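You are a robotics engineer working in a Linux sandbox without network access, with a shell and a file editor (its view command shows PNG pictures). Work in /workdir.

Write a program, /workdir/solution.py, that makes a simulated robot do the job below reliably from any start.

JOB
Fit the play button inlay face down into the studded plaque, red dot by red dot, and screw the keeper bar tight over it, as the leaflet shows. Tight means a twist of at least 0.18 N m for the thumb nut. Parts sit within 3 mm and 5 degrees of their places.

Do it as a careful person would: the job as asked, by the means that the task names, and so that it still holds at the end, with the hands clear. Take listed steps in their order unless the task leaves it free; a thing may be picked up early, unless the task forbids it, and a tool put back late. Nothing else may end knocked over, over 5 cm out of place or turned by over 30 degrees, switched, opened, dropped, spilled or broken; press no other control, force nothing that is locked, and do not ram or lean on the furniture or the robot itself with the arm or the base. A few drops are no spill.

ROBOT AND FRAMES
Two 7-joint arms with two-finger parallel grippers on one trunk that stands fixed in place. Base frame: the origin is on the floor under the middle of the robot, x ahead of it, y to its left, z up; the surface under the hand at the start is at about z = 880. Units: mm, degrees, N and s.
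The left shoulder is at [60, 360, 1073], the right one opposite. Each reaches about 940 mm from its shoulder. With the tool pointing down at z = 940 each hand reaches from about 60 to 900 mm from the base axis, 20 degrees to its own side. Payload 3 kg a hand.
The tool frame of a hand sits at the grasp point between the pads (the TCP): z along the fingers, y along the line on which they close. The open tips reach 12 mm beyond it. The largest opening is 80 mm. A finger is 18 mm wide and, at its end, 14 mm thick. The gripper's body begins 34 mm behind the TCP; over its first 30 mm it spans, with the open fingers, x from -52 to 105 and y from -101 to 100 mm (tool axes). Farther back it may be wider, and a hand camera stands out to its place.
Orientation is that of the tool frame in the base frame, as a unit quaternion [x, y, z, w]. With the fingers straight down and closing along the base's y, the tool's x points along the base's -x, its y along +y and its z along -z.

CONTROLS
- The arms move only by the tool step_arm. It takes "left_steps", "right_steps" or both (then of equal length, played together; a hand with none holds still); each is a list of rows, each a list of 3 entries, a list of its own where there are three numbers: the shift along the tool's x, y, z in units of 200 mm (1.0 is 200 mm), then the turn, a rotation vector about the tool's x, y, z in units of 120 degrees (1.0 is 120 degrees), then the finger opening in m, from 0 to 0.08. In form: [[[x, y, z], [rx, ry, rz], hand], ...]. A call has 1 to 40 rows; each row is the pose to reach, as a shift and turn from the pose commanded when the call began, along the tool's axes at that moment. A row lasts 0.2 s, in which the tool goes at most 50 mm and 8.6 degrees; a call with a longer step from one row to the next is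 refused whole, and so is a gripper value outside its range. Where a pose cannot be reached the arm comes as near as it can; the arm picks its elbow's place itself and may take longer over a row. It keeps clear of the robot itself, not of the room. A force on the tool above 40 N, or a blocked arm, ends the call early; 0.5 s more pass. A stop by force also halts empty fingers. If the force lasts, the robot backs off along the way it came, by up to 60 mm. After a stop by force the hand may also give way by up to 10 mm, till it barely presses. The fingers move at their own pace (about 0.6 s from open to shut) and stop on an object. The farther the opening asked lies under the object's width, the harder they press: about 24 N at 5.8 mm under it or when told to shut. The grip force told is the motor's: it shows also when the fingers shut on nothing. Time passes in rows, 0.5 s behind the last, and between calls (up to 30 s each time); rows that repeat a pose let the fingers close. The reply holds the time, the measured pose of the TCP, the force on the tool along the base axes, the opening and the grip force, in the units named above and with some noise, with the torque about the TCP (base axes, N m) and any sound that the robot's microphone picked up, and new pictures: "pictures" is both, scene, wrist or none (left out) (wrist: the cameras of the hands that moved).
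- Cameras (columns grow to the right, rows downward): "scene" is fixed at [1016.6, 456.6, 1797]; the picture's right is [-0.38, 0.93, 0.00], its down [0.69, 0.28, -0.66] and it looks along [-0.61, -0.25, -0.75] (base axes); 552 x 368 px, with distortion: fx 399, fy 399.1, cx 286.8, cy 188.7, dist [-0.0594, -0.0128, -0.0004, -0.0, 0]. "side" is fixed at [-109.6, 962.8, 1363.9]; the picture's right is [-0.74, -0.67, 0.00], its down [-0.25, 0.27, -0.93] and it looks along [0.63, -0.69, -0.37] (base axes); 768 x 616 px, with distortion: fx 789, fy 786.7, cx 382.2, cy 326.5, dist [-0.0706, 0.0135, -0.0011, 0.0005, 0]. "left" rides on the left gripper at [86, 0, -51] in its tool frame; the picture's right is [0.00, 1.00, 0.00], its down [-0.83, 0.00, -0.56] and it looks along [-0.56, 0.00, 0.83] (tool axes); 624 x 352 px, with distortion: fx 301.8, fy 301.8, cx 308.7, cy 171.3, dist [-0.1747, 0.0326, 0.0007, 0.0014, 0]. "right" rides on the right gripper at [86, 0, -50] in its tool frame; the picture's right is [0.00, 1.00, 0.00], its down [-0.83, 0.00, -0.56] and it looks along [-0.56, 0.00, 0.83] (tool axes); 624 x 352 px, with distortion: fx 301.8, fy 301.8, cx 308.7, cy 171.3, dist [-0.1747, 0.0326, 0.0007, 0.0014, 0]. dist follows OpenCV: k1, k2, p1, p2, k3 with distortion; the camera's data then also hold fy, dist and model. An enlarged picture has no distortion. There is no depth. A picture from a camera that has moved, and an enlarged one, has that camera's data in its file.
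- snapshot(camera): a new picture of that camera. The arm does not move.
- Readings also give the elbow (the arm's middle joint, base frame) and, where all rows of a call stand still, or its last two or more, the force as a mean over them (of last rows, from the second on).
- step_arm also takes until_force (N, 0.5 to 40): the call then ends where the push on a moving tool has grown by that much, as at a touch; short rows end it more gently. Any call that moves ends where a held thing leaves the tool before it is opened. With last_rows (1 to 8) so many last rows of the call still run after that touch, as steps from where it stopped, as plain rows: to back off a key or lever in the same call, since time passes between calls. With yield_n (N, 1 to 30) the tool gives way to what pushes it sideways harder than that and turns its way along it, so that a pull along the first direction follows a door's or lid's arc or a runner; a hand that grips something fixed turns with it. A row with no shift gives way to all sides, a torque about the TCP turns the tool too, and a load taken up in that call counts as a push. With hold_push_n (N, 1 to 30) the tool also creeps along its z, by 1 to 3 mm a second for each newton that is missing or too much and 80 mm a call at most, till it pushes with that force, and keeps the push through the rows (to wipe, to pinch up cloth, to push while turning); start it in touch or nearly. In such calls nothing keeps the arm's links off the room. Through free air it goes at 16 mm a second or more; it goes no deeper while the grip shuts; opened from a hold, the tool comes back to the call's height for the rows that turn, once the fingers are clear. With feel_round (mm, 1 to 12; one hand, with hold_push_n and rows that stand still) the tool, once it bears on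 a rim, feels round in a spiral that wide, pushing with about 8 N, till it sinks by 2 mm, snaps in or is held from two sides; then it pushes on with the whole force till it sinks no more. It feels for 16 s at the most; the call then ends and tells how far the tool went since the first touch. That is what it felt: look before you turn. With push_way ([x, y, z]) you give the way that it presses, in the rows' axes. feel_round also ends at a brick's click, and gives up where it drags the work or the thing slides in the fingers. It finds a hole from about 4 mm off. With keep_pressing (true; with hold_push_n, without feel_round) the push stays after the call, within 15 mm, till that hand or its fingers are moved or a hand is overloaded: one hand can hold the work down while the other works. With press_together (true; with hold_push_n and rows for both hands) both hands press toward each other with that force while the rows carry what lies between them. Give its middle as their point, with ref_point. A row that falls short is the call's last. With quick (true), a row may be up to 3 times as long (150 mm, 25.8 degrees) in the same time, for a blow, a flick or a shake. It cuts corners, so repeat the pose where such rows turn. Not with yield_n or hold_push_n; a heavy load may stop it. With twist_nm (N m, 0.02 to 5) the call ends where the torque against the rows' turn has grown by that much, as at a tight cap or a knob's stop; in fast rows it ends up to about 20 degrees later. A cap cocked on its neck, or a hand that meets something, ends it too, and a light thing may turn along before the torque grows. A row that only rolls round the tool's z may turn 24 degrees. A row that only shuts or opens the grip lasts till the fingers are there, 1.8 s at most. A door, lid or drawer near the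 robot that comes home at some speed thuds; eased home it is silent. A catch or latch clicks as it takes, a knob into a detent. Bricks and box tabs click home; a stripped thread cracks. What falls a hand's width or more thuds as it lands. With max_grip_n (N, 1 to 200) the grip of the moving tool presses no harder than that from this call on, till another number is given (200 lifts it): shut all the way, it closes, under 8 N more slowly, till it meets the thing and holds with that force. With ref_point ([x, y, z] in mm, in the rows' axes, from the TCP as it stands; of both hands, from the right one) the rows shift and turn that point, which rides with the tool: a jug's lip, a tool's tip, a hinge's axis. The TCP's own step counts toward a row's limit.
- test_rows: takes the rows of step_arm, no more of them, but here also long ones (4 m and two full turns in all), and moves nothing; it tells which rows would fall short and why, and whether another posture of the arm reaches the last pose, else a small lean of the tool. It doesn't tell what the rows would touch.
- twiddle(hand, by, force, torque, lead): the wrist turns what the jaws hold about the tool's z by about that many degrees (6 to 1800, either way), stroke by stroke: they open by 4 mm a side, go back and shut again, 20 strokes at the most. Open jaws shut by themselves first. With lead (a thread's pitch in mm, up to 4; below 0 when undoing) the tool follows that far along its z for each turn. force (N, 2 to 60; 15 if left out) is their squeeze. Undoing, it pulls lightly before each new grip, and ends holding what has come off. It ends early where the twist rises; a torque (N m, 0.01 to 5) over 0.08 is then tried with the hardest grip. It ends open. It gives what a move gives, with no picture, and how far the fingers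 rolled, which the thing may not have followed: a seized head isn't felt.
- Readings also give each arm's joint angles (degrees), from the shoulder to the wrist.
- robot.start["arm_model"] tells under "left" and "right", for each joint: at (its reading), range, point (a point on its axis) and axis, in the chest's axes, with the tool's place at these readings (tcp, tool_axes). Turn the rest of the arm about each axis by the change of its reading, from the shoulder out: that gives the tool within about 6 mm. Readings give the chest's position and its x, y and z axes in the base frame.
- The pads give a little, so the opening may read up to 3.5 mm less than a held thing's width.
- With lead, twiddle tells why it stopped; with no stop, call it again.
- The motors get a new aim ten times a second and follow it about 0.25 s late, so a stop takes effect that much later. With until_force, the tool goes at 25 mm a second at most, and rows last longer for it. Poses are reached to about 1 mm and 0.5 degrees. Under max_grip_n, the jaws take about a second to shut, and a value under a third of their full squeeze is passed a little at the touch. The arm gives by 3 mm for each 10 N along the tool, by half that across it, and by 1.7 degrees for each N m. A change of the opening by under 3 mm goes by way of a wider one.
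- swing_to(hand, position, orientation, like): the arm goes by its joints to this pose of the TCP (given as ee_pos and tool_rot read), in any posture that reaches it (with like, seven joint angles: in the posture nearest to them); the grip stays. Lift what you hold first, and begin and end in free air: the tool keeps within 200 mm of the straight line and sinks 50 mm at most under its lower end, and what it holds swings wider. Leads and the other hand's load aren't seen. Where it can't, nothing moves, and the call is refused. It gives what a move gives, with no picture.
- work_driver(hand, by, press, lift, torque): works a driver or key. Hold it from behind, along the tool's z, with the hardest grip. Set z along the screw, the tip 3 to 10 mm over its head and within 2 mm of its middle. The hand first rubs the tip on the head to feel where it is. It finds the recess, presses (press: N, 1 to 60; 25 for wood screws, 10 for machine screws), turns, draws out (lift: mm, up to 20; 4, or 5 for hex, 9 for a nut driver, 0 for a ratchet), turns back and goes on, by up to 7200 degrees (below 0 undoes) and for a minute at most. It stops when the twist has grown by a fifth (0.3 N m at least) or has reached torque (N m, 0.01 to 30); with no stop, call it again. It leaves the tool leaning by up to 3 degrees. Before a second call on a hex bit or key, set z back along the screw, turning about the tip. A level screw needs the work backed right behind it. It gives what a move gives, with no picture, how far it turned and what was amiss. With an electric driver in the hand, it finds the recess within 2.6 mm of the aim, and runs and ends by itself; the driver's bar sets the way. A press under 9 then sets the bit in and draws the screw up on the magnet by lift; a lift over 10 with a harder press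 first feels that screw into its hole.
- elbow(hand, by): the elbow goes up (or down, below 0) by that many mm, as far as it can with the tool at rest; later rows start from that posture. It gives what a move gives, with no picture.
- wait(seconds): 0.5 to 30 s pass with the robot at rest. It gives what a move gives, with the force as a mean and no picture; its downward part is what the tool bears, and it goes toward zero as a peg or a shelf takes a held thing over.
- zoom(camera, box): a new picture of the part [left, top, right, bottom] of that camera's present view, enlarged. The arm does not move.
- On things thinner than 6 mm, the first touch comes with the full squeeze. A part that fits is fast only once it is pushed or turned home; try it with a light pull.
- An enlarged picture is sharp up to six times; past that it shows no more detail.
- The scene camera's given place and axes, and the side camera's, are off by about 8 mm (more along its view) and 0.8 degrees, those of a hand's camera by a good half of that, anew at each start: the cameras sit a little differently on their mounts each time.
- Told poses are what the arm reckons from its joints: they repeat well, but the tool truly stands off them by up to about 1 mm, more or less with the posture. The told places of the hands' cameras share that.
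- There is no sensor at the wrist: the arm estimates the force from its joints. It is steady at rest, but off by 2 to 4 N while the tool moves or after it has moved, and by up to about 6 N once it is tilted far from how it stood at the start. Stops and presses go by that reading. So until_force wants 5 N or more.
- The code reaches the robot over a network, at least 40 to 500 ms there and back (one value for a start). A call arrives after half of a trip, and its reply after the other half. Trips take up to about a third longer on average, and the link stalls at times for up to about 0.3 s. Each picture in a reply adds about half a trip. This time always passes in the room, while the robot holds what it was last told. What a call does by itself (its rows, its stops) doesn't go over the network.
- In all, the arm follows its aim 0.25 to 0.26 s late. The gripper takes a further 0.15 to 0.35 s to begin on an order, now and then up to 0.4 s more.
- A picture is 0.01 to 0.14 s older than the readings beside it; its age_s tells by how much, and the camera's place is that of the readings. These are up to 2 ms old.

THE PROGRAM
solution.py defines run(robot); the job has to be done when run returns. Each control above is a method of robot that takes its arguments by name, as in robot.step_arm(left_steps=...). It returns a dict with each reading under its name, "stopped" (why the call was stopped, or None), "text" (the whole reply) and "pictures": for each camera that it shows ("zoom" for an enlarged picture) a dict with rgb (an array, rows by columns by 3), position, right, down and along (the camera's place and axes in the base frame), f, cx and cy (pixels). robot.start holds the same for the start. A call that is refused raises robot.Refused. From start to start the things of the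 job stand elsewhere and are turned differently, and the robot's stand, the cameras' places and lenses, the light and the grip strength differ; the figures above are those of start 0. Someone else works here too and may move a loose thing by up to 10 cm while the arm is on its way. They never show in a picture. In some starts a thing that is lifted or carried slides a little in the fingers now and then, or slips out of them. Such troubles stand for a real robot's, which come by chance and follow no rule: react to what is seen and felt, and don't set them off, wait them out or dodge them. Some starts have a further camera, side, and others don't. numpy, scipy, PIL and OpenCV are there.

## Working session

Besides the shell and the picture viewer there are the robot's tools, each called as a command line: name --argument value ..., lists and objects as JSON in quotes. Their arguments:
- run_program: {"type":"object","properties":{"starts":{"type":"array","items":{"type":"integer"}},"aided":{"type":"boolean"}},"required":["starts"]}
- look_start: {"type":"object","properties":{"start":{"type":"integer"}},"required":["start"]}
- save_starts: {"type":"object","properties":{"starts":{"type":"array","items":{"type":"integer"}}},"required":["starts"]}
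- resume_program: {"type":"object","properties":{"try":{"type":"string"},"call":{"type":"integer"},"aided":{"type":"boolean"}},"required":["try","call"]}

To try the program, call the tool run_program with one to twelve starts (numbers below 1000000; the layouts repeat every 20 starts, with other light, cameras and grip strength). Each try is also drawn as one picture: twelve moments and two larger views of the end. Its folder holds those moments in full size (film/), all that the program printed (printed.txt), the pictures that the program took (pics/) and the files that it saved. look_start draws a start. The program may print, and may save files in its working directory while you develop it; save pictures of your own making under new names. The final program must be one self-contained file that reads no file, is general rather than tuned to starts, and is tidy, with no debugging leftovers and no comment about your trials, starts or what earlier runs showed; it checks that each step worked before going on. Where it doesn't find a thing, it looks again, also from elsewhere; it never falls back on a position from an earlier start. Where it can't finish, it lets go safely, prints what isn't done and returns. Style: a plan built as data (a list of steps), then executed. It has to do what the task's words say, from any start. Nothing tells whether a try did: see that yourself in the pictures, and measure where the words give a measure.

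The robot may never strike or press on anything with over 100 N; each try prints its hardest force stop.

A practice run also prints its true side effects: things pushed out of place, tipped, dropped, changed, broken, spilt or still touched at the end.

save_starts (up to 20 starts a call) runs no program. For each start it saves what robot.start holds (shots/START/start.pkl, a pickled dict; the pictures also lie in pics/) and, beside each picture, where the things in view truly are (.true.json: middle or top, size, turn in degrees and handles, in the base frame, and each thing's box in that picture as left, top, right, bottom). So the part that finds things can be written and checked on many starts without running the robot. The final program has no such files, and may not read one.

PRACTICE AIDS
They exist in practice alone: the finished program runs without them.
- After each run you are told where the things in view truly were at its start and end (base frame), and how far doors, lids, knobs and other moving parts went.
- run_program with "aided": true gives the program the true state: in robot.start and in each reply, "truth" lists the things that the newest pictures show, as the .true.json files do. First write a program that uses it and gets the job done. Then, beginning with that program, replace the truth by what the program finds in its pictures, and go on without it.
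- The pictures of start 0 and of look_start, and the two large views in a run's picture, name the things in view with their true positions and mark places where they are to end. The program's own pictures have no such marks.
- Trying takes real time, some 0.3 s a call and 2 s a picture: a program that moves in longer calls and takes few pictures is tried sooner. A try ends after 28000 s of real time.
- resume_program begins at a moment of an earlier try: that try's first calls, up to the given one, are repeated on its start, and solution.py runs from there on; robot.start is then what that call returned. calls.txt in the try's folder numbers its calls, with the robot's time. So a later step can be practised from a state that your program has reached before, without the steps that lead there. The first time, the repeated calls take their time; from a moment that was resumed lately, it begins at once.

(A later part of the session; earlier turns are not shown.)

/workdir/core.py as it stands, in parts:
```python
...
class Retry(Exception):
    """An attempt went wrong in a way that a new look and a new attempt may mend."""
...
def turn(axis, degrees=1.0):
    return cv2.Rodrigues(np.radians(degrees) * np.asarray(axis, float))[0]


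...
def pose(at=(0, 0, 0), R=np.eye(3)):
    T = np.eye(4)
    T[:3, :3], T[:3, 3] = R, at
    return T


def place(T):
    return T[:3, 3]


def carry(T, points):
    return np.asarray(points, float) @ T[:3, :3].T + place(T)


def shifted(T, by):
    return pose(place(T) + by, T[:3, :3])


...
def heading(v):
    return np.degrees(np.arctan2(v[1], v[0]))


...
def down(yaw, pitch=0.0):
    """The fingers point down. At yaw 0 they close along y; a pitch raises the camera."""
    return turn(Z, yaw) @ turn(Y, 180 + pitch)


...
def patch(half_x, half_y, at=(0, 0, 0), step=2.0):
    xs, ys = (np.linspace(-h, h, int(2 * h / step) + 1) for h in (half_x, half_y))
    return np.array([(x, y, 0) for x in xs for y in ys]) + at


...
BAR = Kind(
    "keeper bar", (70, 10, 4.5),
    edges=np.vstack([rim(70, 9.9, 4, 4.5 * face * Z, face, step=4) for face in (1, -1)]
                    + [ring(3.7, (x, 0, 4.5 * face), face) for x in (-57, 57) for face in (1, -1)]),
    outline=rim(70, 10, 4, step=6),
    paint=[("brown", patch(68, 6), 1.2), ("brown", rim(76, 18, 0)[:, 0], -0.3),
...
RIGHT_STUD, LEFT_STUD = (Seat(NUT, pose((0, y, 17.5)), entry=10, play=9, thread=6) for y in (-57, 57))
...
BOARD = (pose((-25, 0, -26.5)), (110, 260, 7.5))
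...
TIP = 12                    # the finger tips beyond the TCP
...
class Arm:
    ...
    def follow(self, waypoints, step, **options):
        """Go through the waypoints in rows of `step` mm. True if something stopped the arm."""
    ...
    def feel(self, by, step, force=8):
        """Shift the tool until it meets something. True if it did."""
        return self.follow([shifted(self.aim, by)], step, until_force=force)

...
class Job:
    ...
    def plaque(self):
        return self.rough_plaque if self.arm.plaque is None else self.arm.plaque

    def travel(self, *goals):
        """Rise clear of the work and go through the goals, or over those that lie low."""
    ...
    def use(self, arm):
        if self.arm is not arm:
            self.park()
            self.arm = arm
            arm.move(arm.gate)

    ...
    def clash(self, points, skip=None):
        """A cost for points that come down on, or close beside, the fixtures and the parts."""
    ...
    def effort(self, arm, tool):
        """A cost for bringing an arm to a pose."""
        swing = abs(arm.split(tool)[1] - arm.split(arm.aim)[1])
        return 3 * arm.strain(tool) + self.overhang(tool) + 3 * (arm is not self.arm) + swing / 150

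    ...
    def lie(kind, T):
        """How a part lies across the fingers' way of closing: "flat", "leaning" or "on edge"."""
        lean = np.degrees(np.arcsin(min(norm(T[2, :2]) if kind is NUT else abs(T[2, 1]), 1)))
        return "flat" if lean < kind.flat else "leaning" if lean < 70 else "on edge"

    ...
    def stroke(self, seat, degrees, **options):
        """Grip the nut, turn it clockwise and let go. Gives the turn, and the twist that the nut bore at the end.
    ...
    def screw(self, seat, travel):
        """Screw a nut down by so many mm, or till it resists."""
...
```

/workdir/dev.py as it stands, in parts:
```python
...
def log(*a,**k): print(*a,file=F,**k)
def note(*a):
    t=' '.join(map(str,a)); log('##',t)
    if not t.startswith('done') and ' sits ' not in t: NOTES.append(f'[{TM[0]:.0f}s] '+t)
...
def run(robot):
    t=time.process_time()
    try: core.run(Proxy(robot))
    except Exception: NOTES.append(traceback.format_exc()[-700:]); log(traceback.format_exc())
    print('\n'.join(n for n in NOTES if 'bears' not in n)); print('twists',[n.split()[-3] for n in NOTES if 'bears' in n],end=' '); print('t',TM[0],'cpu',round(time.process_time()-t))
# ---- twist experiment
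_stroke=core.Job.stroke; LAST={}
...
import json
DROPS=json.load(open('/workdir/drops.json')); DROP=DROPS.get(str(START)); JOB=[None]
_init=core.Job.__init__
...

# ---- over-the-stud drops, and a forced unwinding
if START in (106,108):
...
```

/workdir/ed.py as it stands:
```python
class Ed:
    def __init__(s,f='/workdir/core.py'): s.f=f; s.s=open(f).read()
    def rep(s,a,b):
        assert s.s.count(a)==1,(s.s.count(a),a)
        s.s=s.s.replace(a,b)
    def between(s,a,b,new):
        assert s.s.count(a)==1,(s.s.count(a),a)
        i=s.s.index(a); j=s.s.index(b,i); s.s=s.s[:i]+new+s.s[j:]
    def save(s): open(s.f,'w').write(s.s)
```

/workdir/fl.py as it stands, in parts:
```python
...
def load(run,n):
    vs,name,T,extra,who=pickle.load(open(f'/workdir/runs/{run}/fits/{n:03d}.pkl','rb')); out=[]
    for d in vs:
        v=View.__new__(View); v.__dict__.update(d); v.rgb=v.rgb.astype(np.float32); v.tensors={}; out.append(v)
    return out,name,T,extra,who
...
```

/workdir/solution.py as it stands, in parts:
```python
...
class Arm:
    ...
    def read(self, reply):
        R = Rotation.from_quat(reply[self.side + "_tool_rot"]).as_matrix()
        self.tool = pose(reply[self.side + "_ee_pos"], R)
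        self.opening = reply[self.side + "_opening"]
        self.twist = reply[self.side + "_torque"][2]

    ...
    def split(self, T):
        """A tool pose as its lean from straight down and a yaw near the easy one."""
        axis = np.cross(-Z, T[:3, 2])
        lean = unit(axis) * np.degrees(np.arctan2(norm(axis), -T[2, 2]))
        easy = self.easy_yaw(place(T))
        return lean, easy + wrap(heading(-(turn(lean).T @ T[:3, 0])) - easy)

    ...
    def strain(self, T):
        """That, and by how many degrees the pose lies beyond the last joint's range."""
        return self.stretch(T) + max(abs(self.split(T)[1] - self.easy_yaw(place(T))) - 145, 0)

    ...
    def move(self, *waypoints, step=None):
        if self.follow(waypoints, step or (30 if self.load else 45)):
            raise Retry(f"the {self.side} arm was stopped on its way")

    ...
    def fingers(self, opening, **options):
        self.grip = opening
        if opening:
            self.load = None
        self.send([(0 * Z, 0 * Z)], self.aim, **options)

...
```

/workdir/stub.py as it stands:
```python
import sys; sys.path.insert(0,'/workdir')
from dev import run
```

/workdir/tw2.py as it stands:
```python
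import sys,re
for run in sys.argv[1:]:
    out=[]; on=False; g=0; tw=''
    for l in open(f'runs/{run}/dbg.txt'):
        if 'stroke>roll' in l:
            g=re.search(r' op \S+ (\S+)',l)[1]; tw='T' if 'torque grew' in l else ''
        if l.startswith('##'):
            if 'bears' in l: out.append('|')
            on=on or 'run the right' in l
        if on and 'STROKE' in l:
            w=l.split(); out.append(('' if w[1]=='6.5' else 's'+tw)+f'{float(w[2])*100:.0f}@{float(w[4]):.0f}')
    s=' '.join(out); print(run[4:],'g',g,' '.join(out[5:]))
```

run_program --starts '[121,129,125,120,124,86]' --aided true

```text
start 121: the program ran to its end; ended at 852 s after 524 calls; force stops 0; side effects: none; picture: runs/020_start121/film.png
truly, at the start (base frame, mm): play button inlay middle [505.0, 195.0, 908.0], turned -90.0 degrees; keeper bar middle [379.0, -141.0, 890.0], turned 89.0 degrees; thumb nut middle [625.0, -231.0, 890.0], turned 174.0 degrees; thumb nut middle [498.0, -167.0, 901.0], turned -173.0 degrees; mixing cup middle [675.0, 115.0, 908.0], turned -90.0 degrees; paint pyramid middle [576.0, -430.0, 903.0], turned -91.0 degrees; studded plaque middle [505.0, 20.0, 918.0], turned -90.0 degrees; glue gun switch middle [843.0, 165.0, 1001.0], slid to 0.0 (shut 0.0, open 8.0); painted plaque middle [639.0, -473.0, 936.0], turned -90.0 degrees; button kit board middle [505.0, 20.0, 892.0], turned -90.0 degrees; resin mould middle [690.0, 275.0, 888.0], turned -90.0 degrees; lid middle [850.0, 285.0, 1008.0], turned -80.0 degrees; hot glue gun middle [824.0, 165.0, 949.0], turned 180.0 degrees; glue gun trigger middle [829.0, 165.0, 935.0], slid to -0.0 (shut 0.0, open 10.0); paint pyramid middle [697.0, -420.0, 903.0], turned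 -52.0 degrees; paint pyramid middle [593.0, -535.0, 903.0], turned -79.0 degrees
truly, at the end (base frame, mm): play button inlay middle [529.0, 19.0, 910.0], turned -91.0 degrees; keeper bar middle [529.0, 20.0, 920.0], turned 89.0 degrees; thumb nut middle [531.0, 76.0, 931.0], turned -85.0 degrees; thumb nut middle [529.0, -37.0, 931.0], turned -18.0 degrees; play button leaflet middle [525.0, 575.0, 1013.0], turned -87.0 degrees; painted plaque middle [639.0, -473.0, 936.0], turned -90.0 degrees; paint pyramid middle [576.0, -430.0, 903.0], turned -91.0 degrees; paint pyramid middle [593.0, -535.0, 903.0], turned -79.0 degrees; paint pyramid middle [697.0, -420.0, 903.0], turned -52.0 degrees; lid middle [685.0, 585.0, 936.0], turned -90.0 degrees; resin mould middle [690.0, 275.0, 888.0], turned -90.0 degrees; paint pyramid middle [717.0, -534.0, 903.0], turned -82.0 degrees; glitter jar middle [685.0, 585.0, 909.0], turned -90.0 degrees
truly, parts that move: glue gun switch slides from 0 (shut) to 8 (open) mm: 0 at the start, 0 to 0 on the way, 0 at the end; glue gun trigger slides from 0 (shut) to 10 (open) mm: -0 at the start, -0 to -0 on the way, -0 at the end
[79s] the inlay left the fingers; trying again
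[155s] the inlay left the fingers; trying again
[306s] the keeper bar left the fingers; trying again
[385s] the thumb nut left the fingers; trying again
[539s] the thumb nut left the fingers; trying again
[564s] the thumb nut left the fingers; trying again
[592s] the thumb nut left the fingers; trying again
[620s] the thumb nut left the fingers; trying again
twists ['0.28', '0.28', '0.30'] t 851.8 cpu 145

start 129: the program ran to its end; ended at 547 s after 358 calls; force stops 0; side effects: none; picture: runs/020_start129/film.png
truly, at the start (base frame, mm): play button inlay middle [505.0, 245.0, 908.0], turned -90.0 degrees; keeper bar middle [505.0, -65.0, 899.0], turned 0.0 degrees; thumb nut middle [496.0, -200.0, 892.0], turned 22.0 degrees; thumb nut middle [428.0, 185.0, 901.0], turned -60.0 degrees; lid middle [850.0, 335.0, 1008.0], turned -80.0 degrees; resin mould middle [690.0, 325.0, 888.0], turned -90.0 degrees; glue gun switch middle [843.0, 215.0, 1001.0], slid to 0.0 (shut 0.0, open 8.0); mixing cup middle [675.0, 165.0, 908.0], turned -90.0 degrees; painted plaque middle [639.0, -423.0, 936.0], turned -90.0 degrees; resin bottle middle [850.0, 335.0, 946.0], turned -80.0 degrees; hot glue gun middle [824.0, 215.0, 949.0], turned 180.0 degrees; glue gun trigger middle [829.0, 215.0, 935.0], slid to -0.0 (shut 0.0, open 10.0); paint pyramid middle [576.0, -380.0, 903.0], turned -91.0 degrees; paint pyramid middle [698.0, -370.0, 903.0], turned -52.0 degrees; play button leaflet middle [497.0, 610.0, 1013.0], turned -89.0 degrees; studded plaque middle [505.0, 70.0, 918.0], turned -90.0 degrees
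truly, at the end (base frame, mm): play button inlay middle [530.0, 69.0, 910.0], turned -91.0 degrees; keeper bar middle [529.0, 69.0, 920.0], turned -91.0 degrees; thumb nut middle [531.0, 126.0, 931.0], turned -107.0 degrees; thumb nut middle [529.0, 12.0, 931.0], turned -40.0 degrees; painted plaque middle [639.0, -423.0, 936.0], turned -90.0 degrees; play button leaflet middle [497.0, 610.0, 1013.0], turned -89.0 degrees; paint pyramid middle [576.0, -380.0, 903.0], turned -91.0 degrees; paint pyramid middle [593.0, -485.0, 903.0], turned -79.0 degrees; paint pyramid middle [698.0, -370.0, 903.0], turned -52.0 degrees; resin mould middle [690.0, 325.0, 888.0], turned -90.0 degrees; paint pyramid middle [717.0, -484.0, 903.0], turned -82.0 degrees; lid middle [685.0, 635.0, 936.0], turned -90.0 degrees; lid middle [850.0, 335.0, 1008.0], turned -80.0 degrees
truly, parts that move: glue gun switch slides from 0 (shut) to 8 (open) mm: 0 at the start, 0 to 0 on the way, 0 at the end; glue gun trigger slides from 0 (shut) to 10 (open) mm: -0 at the start, -0 to -0 on the way, -0 at the end

twists ['0.26', '0.23', '0.38'] t 546.9 cpu 47

start 125: the program ran to its end; ended at 588 s after 324 calls; force stops 0; side effects: none; picture: runs/020_start125/film.png
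truly, at the start (base frame, mm): play button inlay middle [505.0, 195.0, 908.0], turned -90.0 degrees; keeper bar middle [505.0, -115.0, 899.0], turned 0.0 degrees; thumb nut middle [401.0, -170.0, 901.0], turned -68.0 degrees; thumb nut middle [568.0, -239.0, 901.0], turned -34.0 degrees; painted plaque middle [639.0, -473.0, 936.0], turned -90.0 degrees; paint pyramid middle [576.0, -430.0, 903.0], turned -91.0 degrees; glue gun switch middle [843.0, 165.0, 1001.0], slid to 0.0 (shut 0.0, open 8.0); paint pyramid middle [697.0, -420.0, 903.0], turned -52.0 degrees; lid middle [850.0, 285.0, 1008.0], turned -80.0 degrees; mixing cup middle [675.0, 115.0, 908.0], turned -90.0 degrees; hot glue gun middle [824.0, 165.0, 949.0], turned 180.0 degrees; glue gun trigger middle [829.0, 165.0, 935.0], slid to -0.0 (shut 0.0, open 10.0); resin mould middle [690.0, 275.0, 888.0], turned -90.0 degrees; paint pyramid middle [717.0, -534.0, 903.0], turned -82.0 degrees; resin bottle middle [850.0, 285.0, 946.0], turned -80.0 degrees; studded plaque middle [505.0, 20.0, 918.0], turned -90.0 degrees
truly, at the end (base frame, mm): play button inlay middle [529.0, 20.0, 910.0], turned -91.0 degrees; keeper bar middle [529.0, 20.0, 920.0], turned -91.0 degrees; thumb nut middle [531.0, 76.0, 931.0], turned -64.0 degrees; thumb nut middle [529.0, -38.0, 931.0], turned 125.0 degrees; play button leaflet middle [511.0, 532.0, 1013.0], turned -98.0 degrees; painted plaque middle [639.0, -473.0, 936.0], turned -90.0 degrees; paint pyramid middle [576.0, -430.0, 903.0], turned -91.0 degrees; paint pyramid middle [593.0, -535.0, 903.0], turned -79.0 degrees; paint pyramid middle [697.0, -420.0, 903.0], turned -52.0 degrees; lid middle [685.0, 585.0, 936.0], turned -90.0 degrees; resin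 mould middle [690.0, 275.0, 888.0], turned -90.0 degrees; paint pyramid middle [717.0, -534.0, 903.0], turned -82.0 degrees; glitter jar middle [685.0, 585.0, 909.0], turned -90.0 degrees
truly, parts that move: glue gun switch slides from 0 (shut) to 8 (open) mm: 0 at the start, 0 to 0 on the way, 0 at the end; glue gun trigger slides from 0 (shut) to 10 (open) mm: -0 at the start, -0 to -0 on the way, -0 at the end
[83s] the inlay left the fingers; trying again
twists ['0.35', '0.33', '0.31'] t 588.4 cpu 75

start 120: the program ran to its end; ended at 705 s after 355 calls; force stops 0; side effects: none; picture: runs/020_start120/film.png
truly, at the start (base frame, mm): play button inlay middle [555.0, 195.0, 908.0], turned -90.0 degrees; keeper bar middle [568.0, -96.0, 899.0], turned 179.0 degrees; thumb nut middle [555.0, -236.0, 901.0], turned 50.0 degrees; thumb nut middle [462.0, -227.0, 901.0], turned -152.0 degrees; studded plaque middle [555.0, 20.0, 918.0], turned -90.0 degrees; button kit board middle [555.0, 20.0, 892.0], turned -90.0 degrees; mixing cup middle [725.0, 115.0, 908.0], turned -90.0 degrees; resin mould middle [740.0, 275.0, 888.0], turned -90.0 degrees; glue gun switch middle [893.0, 165.0, 1001.0], slid to 0.0 (shut 0.0, open 8.0); paint pyramid middle [626.0, -430.0, 903.0], turned -91.0 degrees; glue gun trigger middle [879.0, 165.0, 935.0], slid to -0.0 (shut 0.0, open 10.0); hot glue gun middle [874.0, 165.0, 949.0], turned 180.0 degrees; lid middle [900.0, 285.0, 1008.0], turned -80.0 degrees; painted plaque middle [689.0, -473.0, 936.0], turned -90.0 degrees; cork mat middle [800.0, -75.0, 882.0], turned -88.0 degrees; resin bottle middle [900.0, 285.0, 946.0], turned -80.0 degrees
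truly, at the end (base frame, mm): play button inlay middle [581.0, 19.0, 910.0], turned -90.0 degrees; keeper bar middle [569.0, -85.0, 899.0], turned -180.0 degrees; thumb nut middle [555.0, -236.0, 901.0], turned 50.0 degrees; thumb nut middle [462.0, -227.0, 901.0], turned -152.0 degrees; play button leaflet middle [563.0, 560.0, 1013.0], turned -85.0 degrees; painted plaque middle [689.0, -473.0, 936.0], turned -90.0 degrees; paint pyramid middle [626.0, -430.0, 903.0], turned -91.0 degrees; paint pyramid middle [643.0, -535.0, 903.0], turned -79.0 degrees; paint pyramid middle [748.0, -420.0, 903.0], turned -52.0 degrees; lid middle [735.0, 585.0, 936.0], turned -90.0 degrees
truly, parts that move: glue gun switch slides from 0 (shut) to 8 (open) mm: 0 at the start, 0 to 0 on the way, 0 at the end; glue gun trigger slides from 0 (shut) to 10 (open) mm: -0 at the start, -0 to -0 on the way, -0 at the end
[143s] the keeper bar left the fingers; trying again
[176s] the fingers met something beside the keeper bar; trying again
[207s] the fingers met something beside the keeper bar; trying again
[241s] the fingers met something beside the keeper bar; trying again
[277s] the fingers met something beside the keeper bar; trying again
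[308s] the fingers met something beside the keeper bar; trying again
[347s] the fingers met something beside the keeper bar; trying again
[402s] the fingers met something beside the keeper bar; trying again
[439s] the fingers met something beside the keeper bar; trying again
[470s] the fingers met something beside the keeper bar; trying again
[501s] the fingers met something beside the keeper bar; trying again
[532s] the fingers met something beside the keeper bar; trying again
[569s] the fingers met something beside the keeper bar; trying again
[600s] the fingers met something beside the keeper bar; trying again
[660s] the fingers met something beside the keeper bar; trying again
[698s] the fingers met something beside the keeper bar; trying again
[699s] Stopped: the keeper bar could not be put in place. Not done: lay the keeper bar over the studs; put a nut on the right stud; run the right nut down; put a nut on the left stud; tighten the left nut; tighten the right nut; try the left nut again; check the work
twists [] t 705.0 cpu 176

start 124: the program ran to its end; ended at 533 s after 320 calls; force stops 0; side effects: none; picture: runs/020_start124/film.png
truly, at the start (base frame, mm): play button inlay middle [555.0, 195.0, 908.0], turned -90.0 degrees; keeper bar middle [639.0, -191.0, 899.0], turned -117.0 degrees; thumb nut middle [435.0, -130.0, 890.0], turned -30.0 degrees; thumb nut middle [625.0, 125.0, 901.0], turned 58.0 degrees; studded plaque middle [555.0, 20.0, 918.0], turned -90.0 degrees; paint pyramid middle [626.0, -430.0, 903.0], turned -91.0 degrees; button kit board middle [555.0, 20.0, 892.0], turned -90.0 degrees; mixing cup middle [725.0, 115.0, 908.0], turned -90.0 degrees; painted plaque middle [689.0, -473.0, 936.0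], turned -90.0 degrees; resin mould middle [740.0, 275.0, 888.0], turned -90.0 degrees; paint pyramid middle [747.0, -420.0, 903.0], turned -52.0 degrees; paint pyramid middle [643.0, -535.0, 903.0], turned -79.0 degrees; cork mat middle [800.0, -75.0, 882.0], turned -89.0 degrees; play button leaflet middle [541.0, 552.0, 1013.0], turned -92.0 degrees; glue gun switch middle [893.0, 165.0, 1001.0], slid to 0.0 (shut 0.0, open 8.0); lid middle [900.0, 285.0, 1008.0], turned -80.0 degrees
truly, at the end (base frame, mm): play button inlay middle [580.0, 20.0, 910.0], turned -91.0 degrees; keeper bar middle [579.0, 20.0, 920.0], turned -91.0 degrees; thumb nut middle [581.0, 77.0, 931.0], turned -81.0 degrees; thumb nut middle [579.0, -37.0, 931.0], turned 55.0 degrees; play button leaflet middle [541.0, 552.0, 1013.0], turned -92.0 degrees; paint pyramid middle [626.0, -430.0, 903.0], turned -91.0 degrees; painted plaque middle [689.0, -473.0, 936.0], turned -90.0 degrees; paint pyramid middle [643.0, -535.0, 903.0], turned -79.0 degrees; paint pyramid middle [747.0, -420.0, 903.0], turned -52.0 degrees; lid middle [735.0, 585.0, 936.0], turned -90.0 degrees
truly, parts that move: glue gun switch slides from 0 (shut) to 8 (open) mm: 0 at the start, 0 to 0 on the way, 0 at the end; glue gun trigger slides from 0 (shut) to 10 (open) mm: -0 at the start, -0 to -0 on the way, -0 at the end
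[111s] the keeper bar is no longer where it was; trying again
twists ['0.29', '0.41', '0.34'] t 532.9 cpu 53

start 86: the program ran to its end; ended at 210 s after 91 calls; force stops 0; side effects: none; picture: runs/020_start86/film.png
truly, at the start (base frame, mm): play button inlay middle [655.0, 195.0, 908.0], turned -90.0 degrees; keeper bar middle [655.0, -115.0, 899.0], turned 0.0 degrees; thumb nut middle [758.0, -257.0, 886.0], turned 5.0 degrees; thumb nut middle [570.0, -180.0, 901.0], turned -55.0 degrees; studded plaque middle [655.0, 20.0, 918.0], turned -90.0 degrees; paint pyramid middle [726.0, -430.0, 903.0], turned -91.0 degrees; mixing cup middle [825.0, 115.0, 908.0], turned -90.0 degrees; button kit board middle [655.0, 20.0, 892.0], turned -90.0 degrees; resin mould middle [840.0, 275.0, 888.0], turned -90.0 degrees; glue gun switch middle [993.0, 165.0, 1001.0], slid to 0.0 (shut 0.0, open 8.0); painted plaque middle [789.0, -473.0, 936.0], turned -90.0 degrees; lid middle [1000.0, 285.0, 1008.0], turned -80.0 degrees; play button leaflet middle [648.0, 512.0, 1013.0], turned -87.0 degrees; hot glue gun middle [974.0, 165.0, 949.0], turned 180.0 degrees; paint pyramid middle [743.0, -535.0, 903.0], turned -79.0 degrees; glue gun trigger middle [979.0, 165.0, 935.0], slid to -0.0 (shut 0.0, open 10.0)
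truly, at the end (base frame, mm): play button inlay middle [682.0, 19.0, 910.0], turned -90.0 degrees; keeper bar middle [655.0, -115.0, 899.0], turned 0.0 degrees; thumb nut middle [758.0, -257.0, 886.0], turned 5.0 degrees; thumb nut middle [570.0, -180.0, 901.0], turned -55.0 degrees; play button leaflet middle [649.0, 515.0, 1013.0], turned -87.0 degrees; paint pyramid middle [726.0, -430.0, 903.0], turned -91.0 degrees; painted plaque middle [789.0, -473.0, 936.0], turned -90.0 degrees
truly, parts that move: glue gun switch slides from 0 (shut) to 8 (open) mm: 0 at the start, 0 to 0 on the way, 0 at the end; glue gun trigger slides from 0 (shut) to 10 (open) mm: -0 at the start, -0 to -0 on the way, -0 at the end
drop inlay
[88s] the inlay left the fingers; trying again
drop inlay
[140s] the inlay left the fingers; trying again
twists [] t 210.0 cpu 69
```

```bash
cd /workdir; cp good_019.py solution.py; ./LL runs/020_start120 110 320 | grep -v "scan " | cut -c1-170 | head -90
```

```text
53 find>survey>use>move r 111.8 [480.5, -99.2, 1248.3] yaw -0 tl 0 Fz 1.3 op 80.1 0.1 
54 find>survey>tr r 114.0 [604.1, -110, 1195.7] yaw -1 tl 20 Fz 2 op 80.1 0.0 
   TRUE [('bar', [568, -96, 899], 179, 0), ('nut', [555, -236, 901], 50, 0), ('nut', [462, -227, 901], -152, 0)]
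56 find>inspect>tr r 122.7 [570.1, -51.9, 1039.9] yaw 87 tl 16 Fz -0.1 op 80.1 0.1 
58 find>inspect>tr r 125.3 [566.8, -111, 1046.4] yaw 87 tl 8 Fz 0.2 op 80.1 0.0 
   FIT13 c59 find>inspect keeper bar [567.6 -95.6 897.4] yaw -1.6 tilt 1.6 q 0.65 s 116
60 pick>tr r 131.3 [567.6, -96.5, 970.1] yaw -2 tl 0 Fz 1 op 31.9 0.0 
61 pick>feel r 134.4 [567.1, -96.8, 919] yaw -2 tl 0 Fz 0.5 op 31.9 0.0 
   FIT14 c62 pick>confirm keeper bar [568.6 -95.8 897.8] yaw -2.0 tilt 1.6 q 0.63 s 28
63 pick>settle>move r 136.2 [568.2, -96.7, 919.1] yaw -2 tl 0 Fz 0.8 op 31.9 0.1 
64 pick>feel r 138.3 [568.3, -96.9, 907.1] yaw -2 tl 0 Fz 1.5 op 31.9 0.0 
   FIT15 c65 pick>confirm keeper bar [568.8 -95.1 898.3] yaw -1.2 tilt 1.8 q 0.72 s 31
66 pick>take>fingers r 140.4 [568.2, -96.4, 907] yaw -2 tl 0 Fz 2.5 op 19.4 23.7 
67 pick>move r 141.8 [567.9, -96.9, 918.1] yaw -2 tl 0 Fz -0.4 op 19.4 23.0 
68 pick>tr r 143.1 [568.1, -96.6, 970.9] yaw -2 tl 0 Fz -0.1 op 0.0 18.8 
## the keeper bar left the fingers; trying again
69 let_go>fingers r 144.7 [568.2, -96.6, 970.7] yaw -2 tl 0 Fz -0.2 op 9.9 0.0 
70 let_go>tr r 145.7 [568.2, -96.6, 970.7] yaw -2 tl 0 Fz -0.3 op 9.9 0.0 
71 sits>tr r 147.2 [580.3, 18.9, 970.3] yaw -2 tl 0 Fz 0.5 op 9.9 0.0 
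   TRUE [('bar', [569, -85, 899], -180, 0), ('nut', [555, -236, 901], 50, 0), ('nut', [462, -227, 901], -152, 0)]
   FIT16 c72 sits>measure_plaque plaque [580.8  20.4 914. ] yaw -0.5 tilt 0.0 q 0.84 s 69
   FIT17 c73 sits>measure_seat keeper bar [581.   20.4 917.9] yaw 89.5 tilt 0.1 q 0.25 s -6
74 find>survey>tr r 150.5 [604.1, -109.5, 1196.1] yaw -1 tl 20 Fz 1 op 9.9 0.0 
76 find>inspect>tr r 158.8 [568.6, -39, 1040] yaw 90 tl 16 Fz 0.4 op 9.9 0.1 
78 find>inspect>tr r 161.4 [568.6, -100.2, 1046.5] yaw 90 tl 8 Fz -0.6 op 9.9 0.0 
   FIT18 c79 find>inspect keeper bar [569.5 -84.9 898.6] yaw 0.1 tilt 1.0 q 0.71 s 133
80 pick>tr r 167.9 [545.3, -85.4, 970.6] yaw -0 tl 1 Fz -1.4 op 31.9 0.1 
81 pick>feel r 170.8 [545.3, -86, 919.9] yaw -0 tl 0 Fz 0.5 op 31.9 0.0 
   FIT19 c82 pick>confirm keeper bar [569.6 -84.6 899. ] yaw -0.2 tilt 1.1 q 0.81 s 38
83 pick>settle>move r 172.6 [545.2, -86, 920] yaw -0 tl 0 Fz 0.9 op 31.9 0.0 
84 pick>settle>move r 173.8 [545.5, -84.2, 919.9] yaw -0 tl 0 Fz 1.1 op 31.9 0.2 
85 pick>feel r 175.1 [545.5, -84.3, 916.9] yaw -0 tl 0 Fz 0.9 op 31.9 0.1 ["ST 3  FORCE
86 pick>move r 176.2 [545.4, -84.5, 918.1] yaw -0 tl 0 Fz 0.2 op 31.9 0.1 
## the fingers met something beside the keeper bar; trying again
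87 let_go>tr r 177.6 [545.4, -84.8, 972.3] yaw -0 tl 0 Fz 0.4 op 31.9 0.0 
88 sits>tr r 179.1 [580.5, 19.2, 971.9] yaw -0 tl 0 Fz 0.1 op 31.9 0.0 
   FIT20 c89 sits>measure_plaque plaque [580.7  20.5 914. ] yaw -0.5 tilt 0.0 q 0.84 s 70
   FIT21 c90 sits>measure_seat keeper bar [580.4  20.6 917.9] yaw 90.1 tilt 0.4 q 0.27 s -4
91 find>survey>tr r 182.3 [604.3, -109.7, 1197.3] yaw -1 tl 20 Fz 0.5 op 31.9 0.1 
93 find>inspect>tr r 190.5 [568.3, -41.3, 1040.4] yaw 90 tl 16 Fz 0.4 op 31.9 0.0 
95 find>inspect>tr r 193.2 [568, -99.7, 1047.9] yaw 90 tl 8 Fz 0.2 op 31.9 0.0 
   FIT22 c96 find>inspect keeper bar [569.4 -84.9 899. ] yaw -0.1 tilt 0.8 q 0.77 s 140
97 pick>tr r 199.8 [544.5, -85.9, 971.7] yaw -180 tl 0 Fz 0.9 op 31.9 0.2 
98 pick>feel r 202.7 [545, -86.2, 922.1] yaw 180 tl 0 Fz -0.3 op 31.9 0.1 
   FIT23 c99 pick>confirm keeper bar [569.1 -85.5 899.6] yaw -0.0 tilt 0.8 q 0.83 s 51
100 pick>settle>move r 204.4 [544.9, -86.1, 922.1] yaw 180 tl 0 Fz -0.3 op 31.9 0.0 
101 pick>feel r 205.9 [545.2, -86.1, 917] yaw 180 tl 0 Fz -0.2 op 31.9 0.2 ["ST 4  FORCE
102 pick>move r 207.1 [544.3, -86.8, 918.1] yaw 180 tl 0 Fz -0.7 op 31.9 0.0 
## the fingers met something beside the keeper bar; trying again
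103 let_go>tr r 208.4 [544.7, -86.6, 971.7] yaw 180 tl 0 Fz 2.2 op 31.9 0.1 
104 sits>tr r 209.9 [580.8, 19.5, 971.9] yaw 180 tl 0 Fz -0.3 op 31.9 0.1 
   FIT24 c105 sits>measure_plaque plaque [580.9  19.8 914.3] yaw -0.5 tilt 0.0 q 0.77 s 69
   FIT25 c106 sits>measure_seat keeper bar [580.6  20.2 918.5] yaw 88.1 tilt 0.4 q 0.21 s -11
107 find>survey>tr r 215.9 [600.1, -85.1, 1154.9] yaw 35 tl 16 Fz 2.3 op 31.9 0.1 
108 find>survey>tr r 217.8 [603.9, -110.2, 1198] yaw -1 tl 20 Fz 1.1 op 31.9 0.0 
110 find>inspect>tr r 225.3 [568.1, -39.7, 1041.6] yaw 90 tl 16 Fz -0.5 op 31.9 0.0 
112 find>inspect>tr r 227.8 [568.3, -99.2, 1047.7] yaw 90 tl 8 Fz 1.5 op 31.9 0.0 
   FIT26 c113 find>inspect keeper bar [569.6 -84.6 897.9] yaw -0.1 tilt 1.7 q 0.68 s 122
114 pick>tr r 234.0 [557.8, -85.5, 972.7] yaw 180 tl 0 Fz 1 op 31.9 0.1 
115 pick>feel r 237.0 [557.8, -86, 920.1] yaw 180 tl 0 Fz 1.4 op 31.9 0.0 
   FIT27 c116 pick>confirm keeper bar [569.3 -85.6 898.8] yaw -0.1 tilt 1.8 q 0.67 s 39
117 pick>settle>move r 238.7 [556.7, -86.5, 920.9] yaw 180 tl 0 Fz 2.1 op 31.9 0.0 
118 pick>feel r 240.2 [557.2, -86.3, 916.9] yaw 180 tl 0 Fz 1.1 op 31.9 0.2 ["ST 4  FORCE
119 pick>move r 241.4 [557.5, -87.2, 918.2] yaw 180 tl 0 Fz 0.6 op 31.9 0.1 
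## the fingers met something beside the keeper bar; trying again
120 let_go>tr r 242.7 [557.2, -86.9, 972.4] yaw 180 tl 0 Fz 0.6 op 31.9 0.0 
121 sits>tr r 244.2 [581.1, 18.8, 971.4] yaw 180 tl 0 Fz 1 op 31.9 0.1 
   FIT28 c122 sits>measure_plaque plaque [580.8  20.1 914.1] yaw -0.5 tilt 0.0 q 0.79 s 73
   FIT29 c123 sits>measure_seat keeper bar [581.2  20.1 917.7] yaw 89.0 tilt 0.4 q 0.20 s -12
124 find>survey>tr r 250.2 [599.3, -85.6, 1153.5] yaw 35 tl 16 Fz 1 op 31.9 0.0 
125 find>survey>tr r 252.1 [603.8, -110, 1197.8] yaw -1 tl 20 Fz 0.8 op 31.9 0.0 
127 find>inspect>tr r 259.6 [568.2, -39.6, 1041.1] yaw 90 tl 17 Fz -0.1 op 31.9 0.1 
129 find>inspect>tr r 262.1 [569, -101, 1048.2] yaw 90 tl 8 Fz 0.6 op 31.9 0.0 
   FIT30 c130 find>inspect keeper bar [570.1 -84.8 898. ] yaw 0.2 tilt 1.9 q 0.62 s 114
131 pick>tr r 268.5 [557.2, -86.2, 972] yaw 0 tl 0 Fz 0.9 op 31.9 0.0 
132 pick>feel r 271.5 [557.9, -86, 920.6] yaw 0 tl 0 Fz 1.3 op 31.9 0.0 
   FIT31 c133 pick>confirm keeper bar [569.5 -84.2 898.5] yaw -0.3 tilt 1.9 q 0.75 s 37
134 pick>settle>move r 273.2 [557.5, -85.8, 920.9] yaw -0 tl 0 Fz 1.5 op 31.9 0.1 
135 pick>settle>move r 274.4 [556.8, -84.7, 920.9] yaw -0 tl 0 Fz 1.7 op 31.9 0.0 
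136 pick>feel r 275.9 [556.8, -84.7, 917.1] yaw -0 tl 0 Fz 2.4 op 31.9 0.0 ["ST 4  FORCE
137 pick>move r 277.0 [557, -84.5, 918.1] yaw -0 tl 0 Fz 1.1 op 31.9 0.0 
## the fingers met something beside the keeper bar; trying again
138 let_go>tr r 278.3 [557.2, -84.3, 972.6] yaw -0 tl 0 Fz 0.5 op 31.9 0.1 
139 sits>tr r 279.8 [581, 18.9, 970.9] yaw -0 tl 0 Fz -0.3 op 31.9 0.0 
   FIT32 c140 sits>measure_plaque plaque [580.7  20.7 913.8] yaw -0.5 tilt 0.0 q 0.82 s 65
   FIT33 c141 sits>measure_seat keeper bar [580.6  20.9 917.5] yaw 90.2 tilt 0.4 q 0.27 s -4
142 find>survey>tr r 283.1 [603.8, -109.2, 1197.1] yaw -1 tl 20 Fz 0.3 op 31.9 0.0 
144 find>inspect>tr r 290.7 [568, -39.7, 1040.7] yaw 90 tl 16 Fz 0.3 op 31.9 0.1 
146 find>inspect>tr r 293.3 [568.3, -100.4, 1047.7] yaw 90 tl 8 Fz -0.5 op 31.9 0.1 
   FIT34 c147 find>inspect keeper bar [569.5 -85.1 899.4] yaw -0.1 tilt 0.8 q 0.84 s 149
```

```bash
cd /workdir; python tw2.py 020_start121 020_start129 020_start125 020_start124; cat fm.py; ls runs/020_start120/pics | wc -l
```

```text
start121 g 27.0 s-6@-43 s0@64 s-4@172 sT-9@-74 s16@-84 5@-84 -1@-84 -3@-84 28@-85 | s6@-150 s-6@-18 sT14@-18 s12@-18 15@-18 2@-18 17@-18 28@-18 | 8@-85 0@-85 30@-85 |
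start129 g 23.8 2@-36 -2@-43 -2@-49 -7@-56 -8@-62 0@-69 -4@-75 4@-82 s-3@17 s-10@121 s-4@-139 s-1@-39 s-9@61 s-10@160 sT1@-71 s39@-106 15@-106 10@-106 -1@-106 -4@-106 26@-107 | s3@119 sT8@80 s14@-16 18@-22 19@-28 17@-34 23@-40 | 15@-107 0@-107 -5@-107 38@-107 |
start125 g 26.8 s-1@-8 s-4@100 s11@-152 s10@-41 sT-2@-59 s26@-62 19@-63 35@-64 | s8@1 s-17@125 sT16@125 s15@125 3@125 -3@125 11@125 33@125 | -3@-64 3@-64 11@-64 -18@-64 31@-64 |
start124 g 29.9 s-2@-43 s-4@61 s0@161 sT17@-73 s12@-79 2@-79 13@-79 29@-81 | s6@176 sT4@69 s11@55 4@55 -5@55 41@55 | 14@-80 34@-81 |
import sys,cv2,numpy as np
# fm.py cols width run:n ...
cols,W=int(sys.argv[1]),int(sys.argv[2]); ims=[]
for a in sys.argv[3:]:
    r,ns=a.split(':')
    for n in ns.split(','):
        i=cv2.imread(f'runs/{r}/fits/{int(n):03d}.jpg'); i=cv2.resize(i,(W,int(i.shape[0]*W/i.shape[1])),interpolation=cv2.INTER_AREA)
        cv2.putText(i,f'{r[4:]} {n}',(5,18),0,0.6,(255,255,255),2); ims.append(i)
H=max(i.shape[0] for i in ims); ims=[cv2.copyMakeBorder(i,0,H-i.shape[0],0,0,0) for i in ims]
while len(ims)%cols: ims.append(ims[0]*0)
cv2.imwrite('v/a.png',np.vstack([np.hstack(ims[k:k+cols]) for k in range(0,len(ims),cols)]))
256
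```

```bash
cd /workdir; ls runs/020_start120/pics | sed -n 28,44p | tr '\n' ' '; python - <<'EOF'
import cv2,glob,numpy as np
f=[p for p in sorted(glob.glob('runs/020_start120/pics/*.png')) if 'right' in p]
print(f[:6])
a=cv2.imread(f[3]); a=cv2.resize(a,None,fx=1.6,fy=1.6,interpolation=cv2.INTER_CUBIC)
cv2.imwrite('v/a.png',a)
EOF
```

```text
032_zoom.png 036_zoom.json 036_zoom.png 040_zoom.json 040_zoom.png 045_zoom.json 045_zoom.png 047_zoom.json 047_zoom.png 048_zoom.json 048_zoom.png 055_zoom.json 055_zoom.png 056_zoom.json 056_zoom.png 063_zoom.json 063_zoom.png ['runs/020_start120/pics/000_right.png', 'runs/020_start120/pics/003_right.png', 'runs/020_start120/pics/071_right.png', 'runs/020_start120/pics/095_right.png', 'runs/020_start120/pics/115_right.png', 'runs/020_start120/pics/135_right.png']
```

View /workdir/v/a.png

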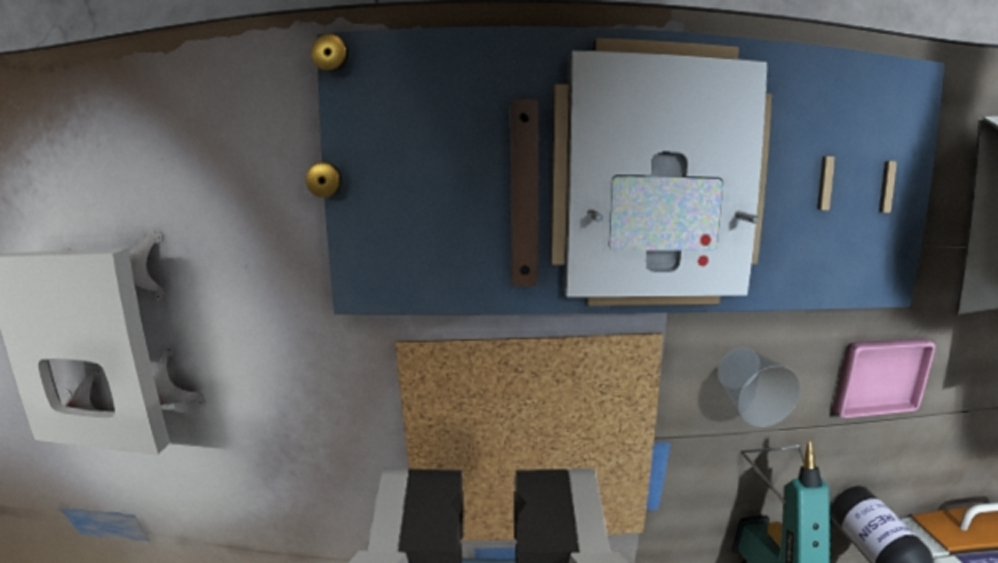

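```bash
cd /workdir; grep -h -o -i -E "(sound|heard|microphone)[^]]{0,80}" runs/0{15,18,20}_*/dbg.txt | sed -E 's/[0-9.]+/N/g' | sort | uniq -c | sort -rn | head; cat > e1.py <<'EOF'
from ed import Ed
e=Ed()
e.rep('''    # ---- putting down
''','''    def drag(self, kind, T):
        """Slide a part into the open, under the shut finger tips. Gives the pose that it should come to lie in."""
        level = pose(place(T) - Z, turn(Z, heading(T[:3, 0])))
        body, room = (carry(level, patch(kind.half[0], kind.half[1] + more, step=6)) for more in (0, 20))

        def cost(way):
            x, y, _ = carry(inv(self.plaque @ BOARD[0]), place(T) + way)
            brink = 100 * (x < 15 - BOARD[1][0] and way @ self.plaque[:3, 0] < 0)       # the bench ends there
            stray = max(abs(x) - BOARD[1][0] + 20, abs(y) - BOARD[1][1] + 20, 0)
            return self.clash(body + way / 2, T) + self.clash(room + way, T) + brink + (stray + norm(way)) / 5

        way = min((length * turn(Z, yaw) @ X for length in (18, 28, 40) for yaw in range(0, 360, 15)), key=cost)
        tools = [pose(place(T) + TIP * Z, down(heading(T[:3, 0]) + yaw)) for yaw in (90, -90)]
        arm, tool = min(product(self.arms.values(), tools), key=lambda option: self.effort(*option))
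        self.use(arm)
        arm.grip = 0
        self.travel(tool)
        if not arm.feel(place(tool) - place(arm.aim), 4, force=6):
            raise Retry(f"the {kind.name} is not felt where it was")
        arm.follow([shifted(arm.aim, way)], 2, hold_push_n=6)
        arm.aim = arm.tool
        self.travel(arm.aim)
        return shifted(level, way)

    # ---- putting down
''')
e.rep('''        for attempt in range(16):
            try:
                if attempt and hint''','''        for attempt in range(24):
            try:
                if attempt and hint''')
e.rep('''                if kind is BAR and self.lie(kind, T) == "leaning":
''','''                if sum(norm(place(F) - place(T)) < 40 for F in failed) >= 2:
                    failed.clear()
                    hint = self.drag(kind, T)
                    continue
                if kind is BAR and self.lie(kind, T) == "leaning":
''')
e.rep('''                    self.screw(seat, max(gap, 0) + 2)
                    self.stroke(seat, 100, step=7)
''','''                    self.screw(seat, max(gap, 0) + 2)
                self.stroke(seat, 100, step=7)
''')
e.rep('''    ("try the left nut again", Job.tighten, LEFT_STUD),
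''','''    ("go over the left nut again", Job.tighten, LEFT_STUD),
    ("go over the right nut again", Job.tighten, RIGHT_STUD),
''')
e.save()
EOF
python e1.py; python -c "import core"; grep -n "" runs/020_start120/calls.txt | sed -n 66,72p
```

```text
      1 heard: thud', 'stopped in row N (right hand): the held thing left the tool; the comma
66:66 140.4 s step_arm
67:67 141.8 s step_arm
68:68 143.1 s step_arm
69:69 144.7 s step_arm
70:70 145.7 s step_arm
71:71 147.2 s step_arm
72:72 147.4 s zoom
```

```bash
cd /workdir; python - <<'EOF'
s=open('dev.py').read()
s=s[:s.index('# ---- over-the-stud drops')]
s+='''# ---- placed drops: ["bar", "at", x, y, yaw, z]
_ins=core.Job.insert
def ins(self,seat):
    arm=self.arm
    if DROP and todo and todo[0][1]=='at' and arm.load.name.endswith(todo[0][0]):
        _,_,x,y,yaw,z=todo.pop(0); opts=[]
        for spin in (0,180):
            T=self.plaque@pose((x,y,z),turn(Z,yaw+spin))@inv(arm.held); opts.append(T)
        T=min(opts,key=lambda T:arm.strain(T)+abs(arm.split(T)[1]-arm.split(arm.aim)[1])/200)
        self.travel(T); arm.move(T,step=15); name=arm.load.name; arm.fingers(arm.opening+10)
        log('   DROP placed'); raise Retry(f'PLACED {name} {x} {y} {yaw}')
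    return _ins(self,seat)
core.Job.insert=ins
'''
s=s.replace("print('\\n'.join(n for n in NOTES if 'bears' not in n))","print('; '.join(n.replace('; trying again','').replace('the ','').replace('fingers met something','blocked').replace('keeper ','').replace('thumb ','') for n in NOTES if 'bears' not in n))")
s+='''_drag=core.Job.drag
def drag(self,kind,T):
    r=_drag(self,kind,T); note('DRAG',(place(r)-place(T)).round()[:2]); return r
core.Job.drag=drag
'''
open('dev.py','w').write(s)
import json
json.dump({
"140":[5,["bar","at",-25,-100,0,8],["bar","at",-10,-94,0,8],["bar","at",-25,175,0,8]],
"142":[5,["bar","at",-25,100,0,8],["bar","at",-25,-88,8,15],["bar","at",-25,-275,0,0]],
"145":[4,["inlay","at",-25,113,0,10],["inlay","at",-25,105,20,15],["inlay","at",-25,175,0,10]],
"162":[4,["inlay","at",-25,-114,0,10],["inlay","at",-25,-100,0,15],["inlay","at",-10,-125,60,15]],
"147":[6,["nut","at",-25,-97,0,10],["nut","at",-25,-274,0,0],["nut","at",-25,-84,0,15],["nut","at",60,-90,0,15]],
"148":[6,["nut","at",24,-57,0,35],["nut","at",-38,0,0,25],["nut","at",0,0,0,35],["nut","at",-20,-30,0,35]],
"153":[5,["bar","at",100,0,90,5],["bar","at",20,0,90,25],["bar","at",0,-40,0,25]],
"155":[5,["bar","at",0,-72,0,25],["bar","at",64,0,90,20],["bar","at",-25,-120,45,20]],
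},open('drops.json','w'))
EOF
cp stub.py solution.py
```

```text
(no output)
```

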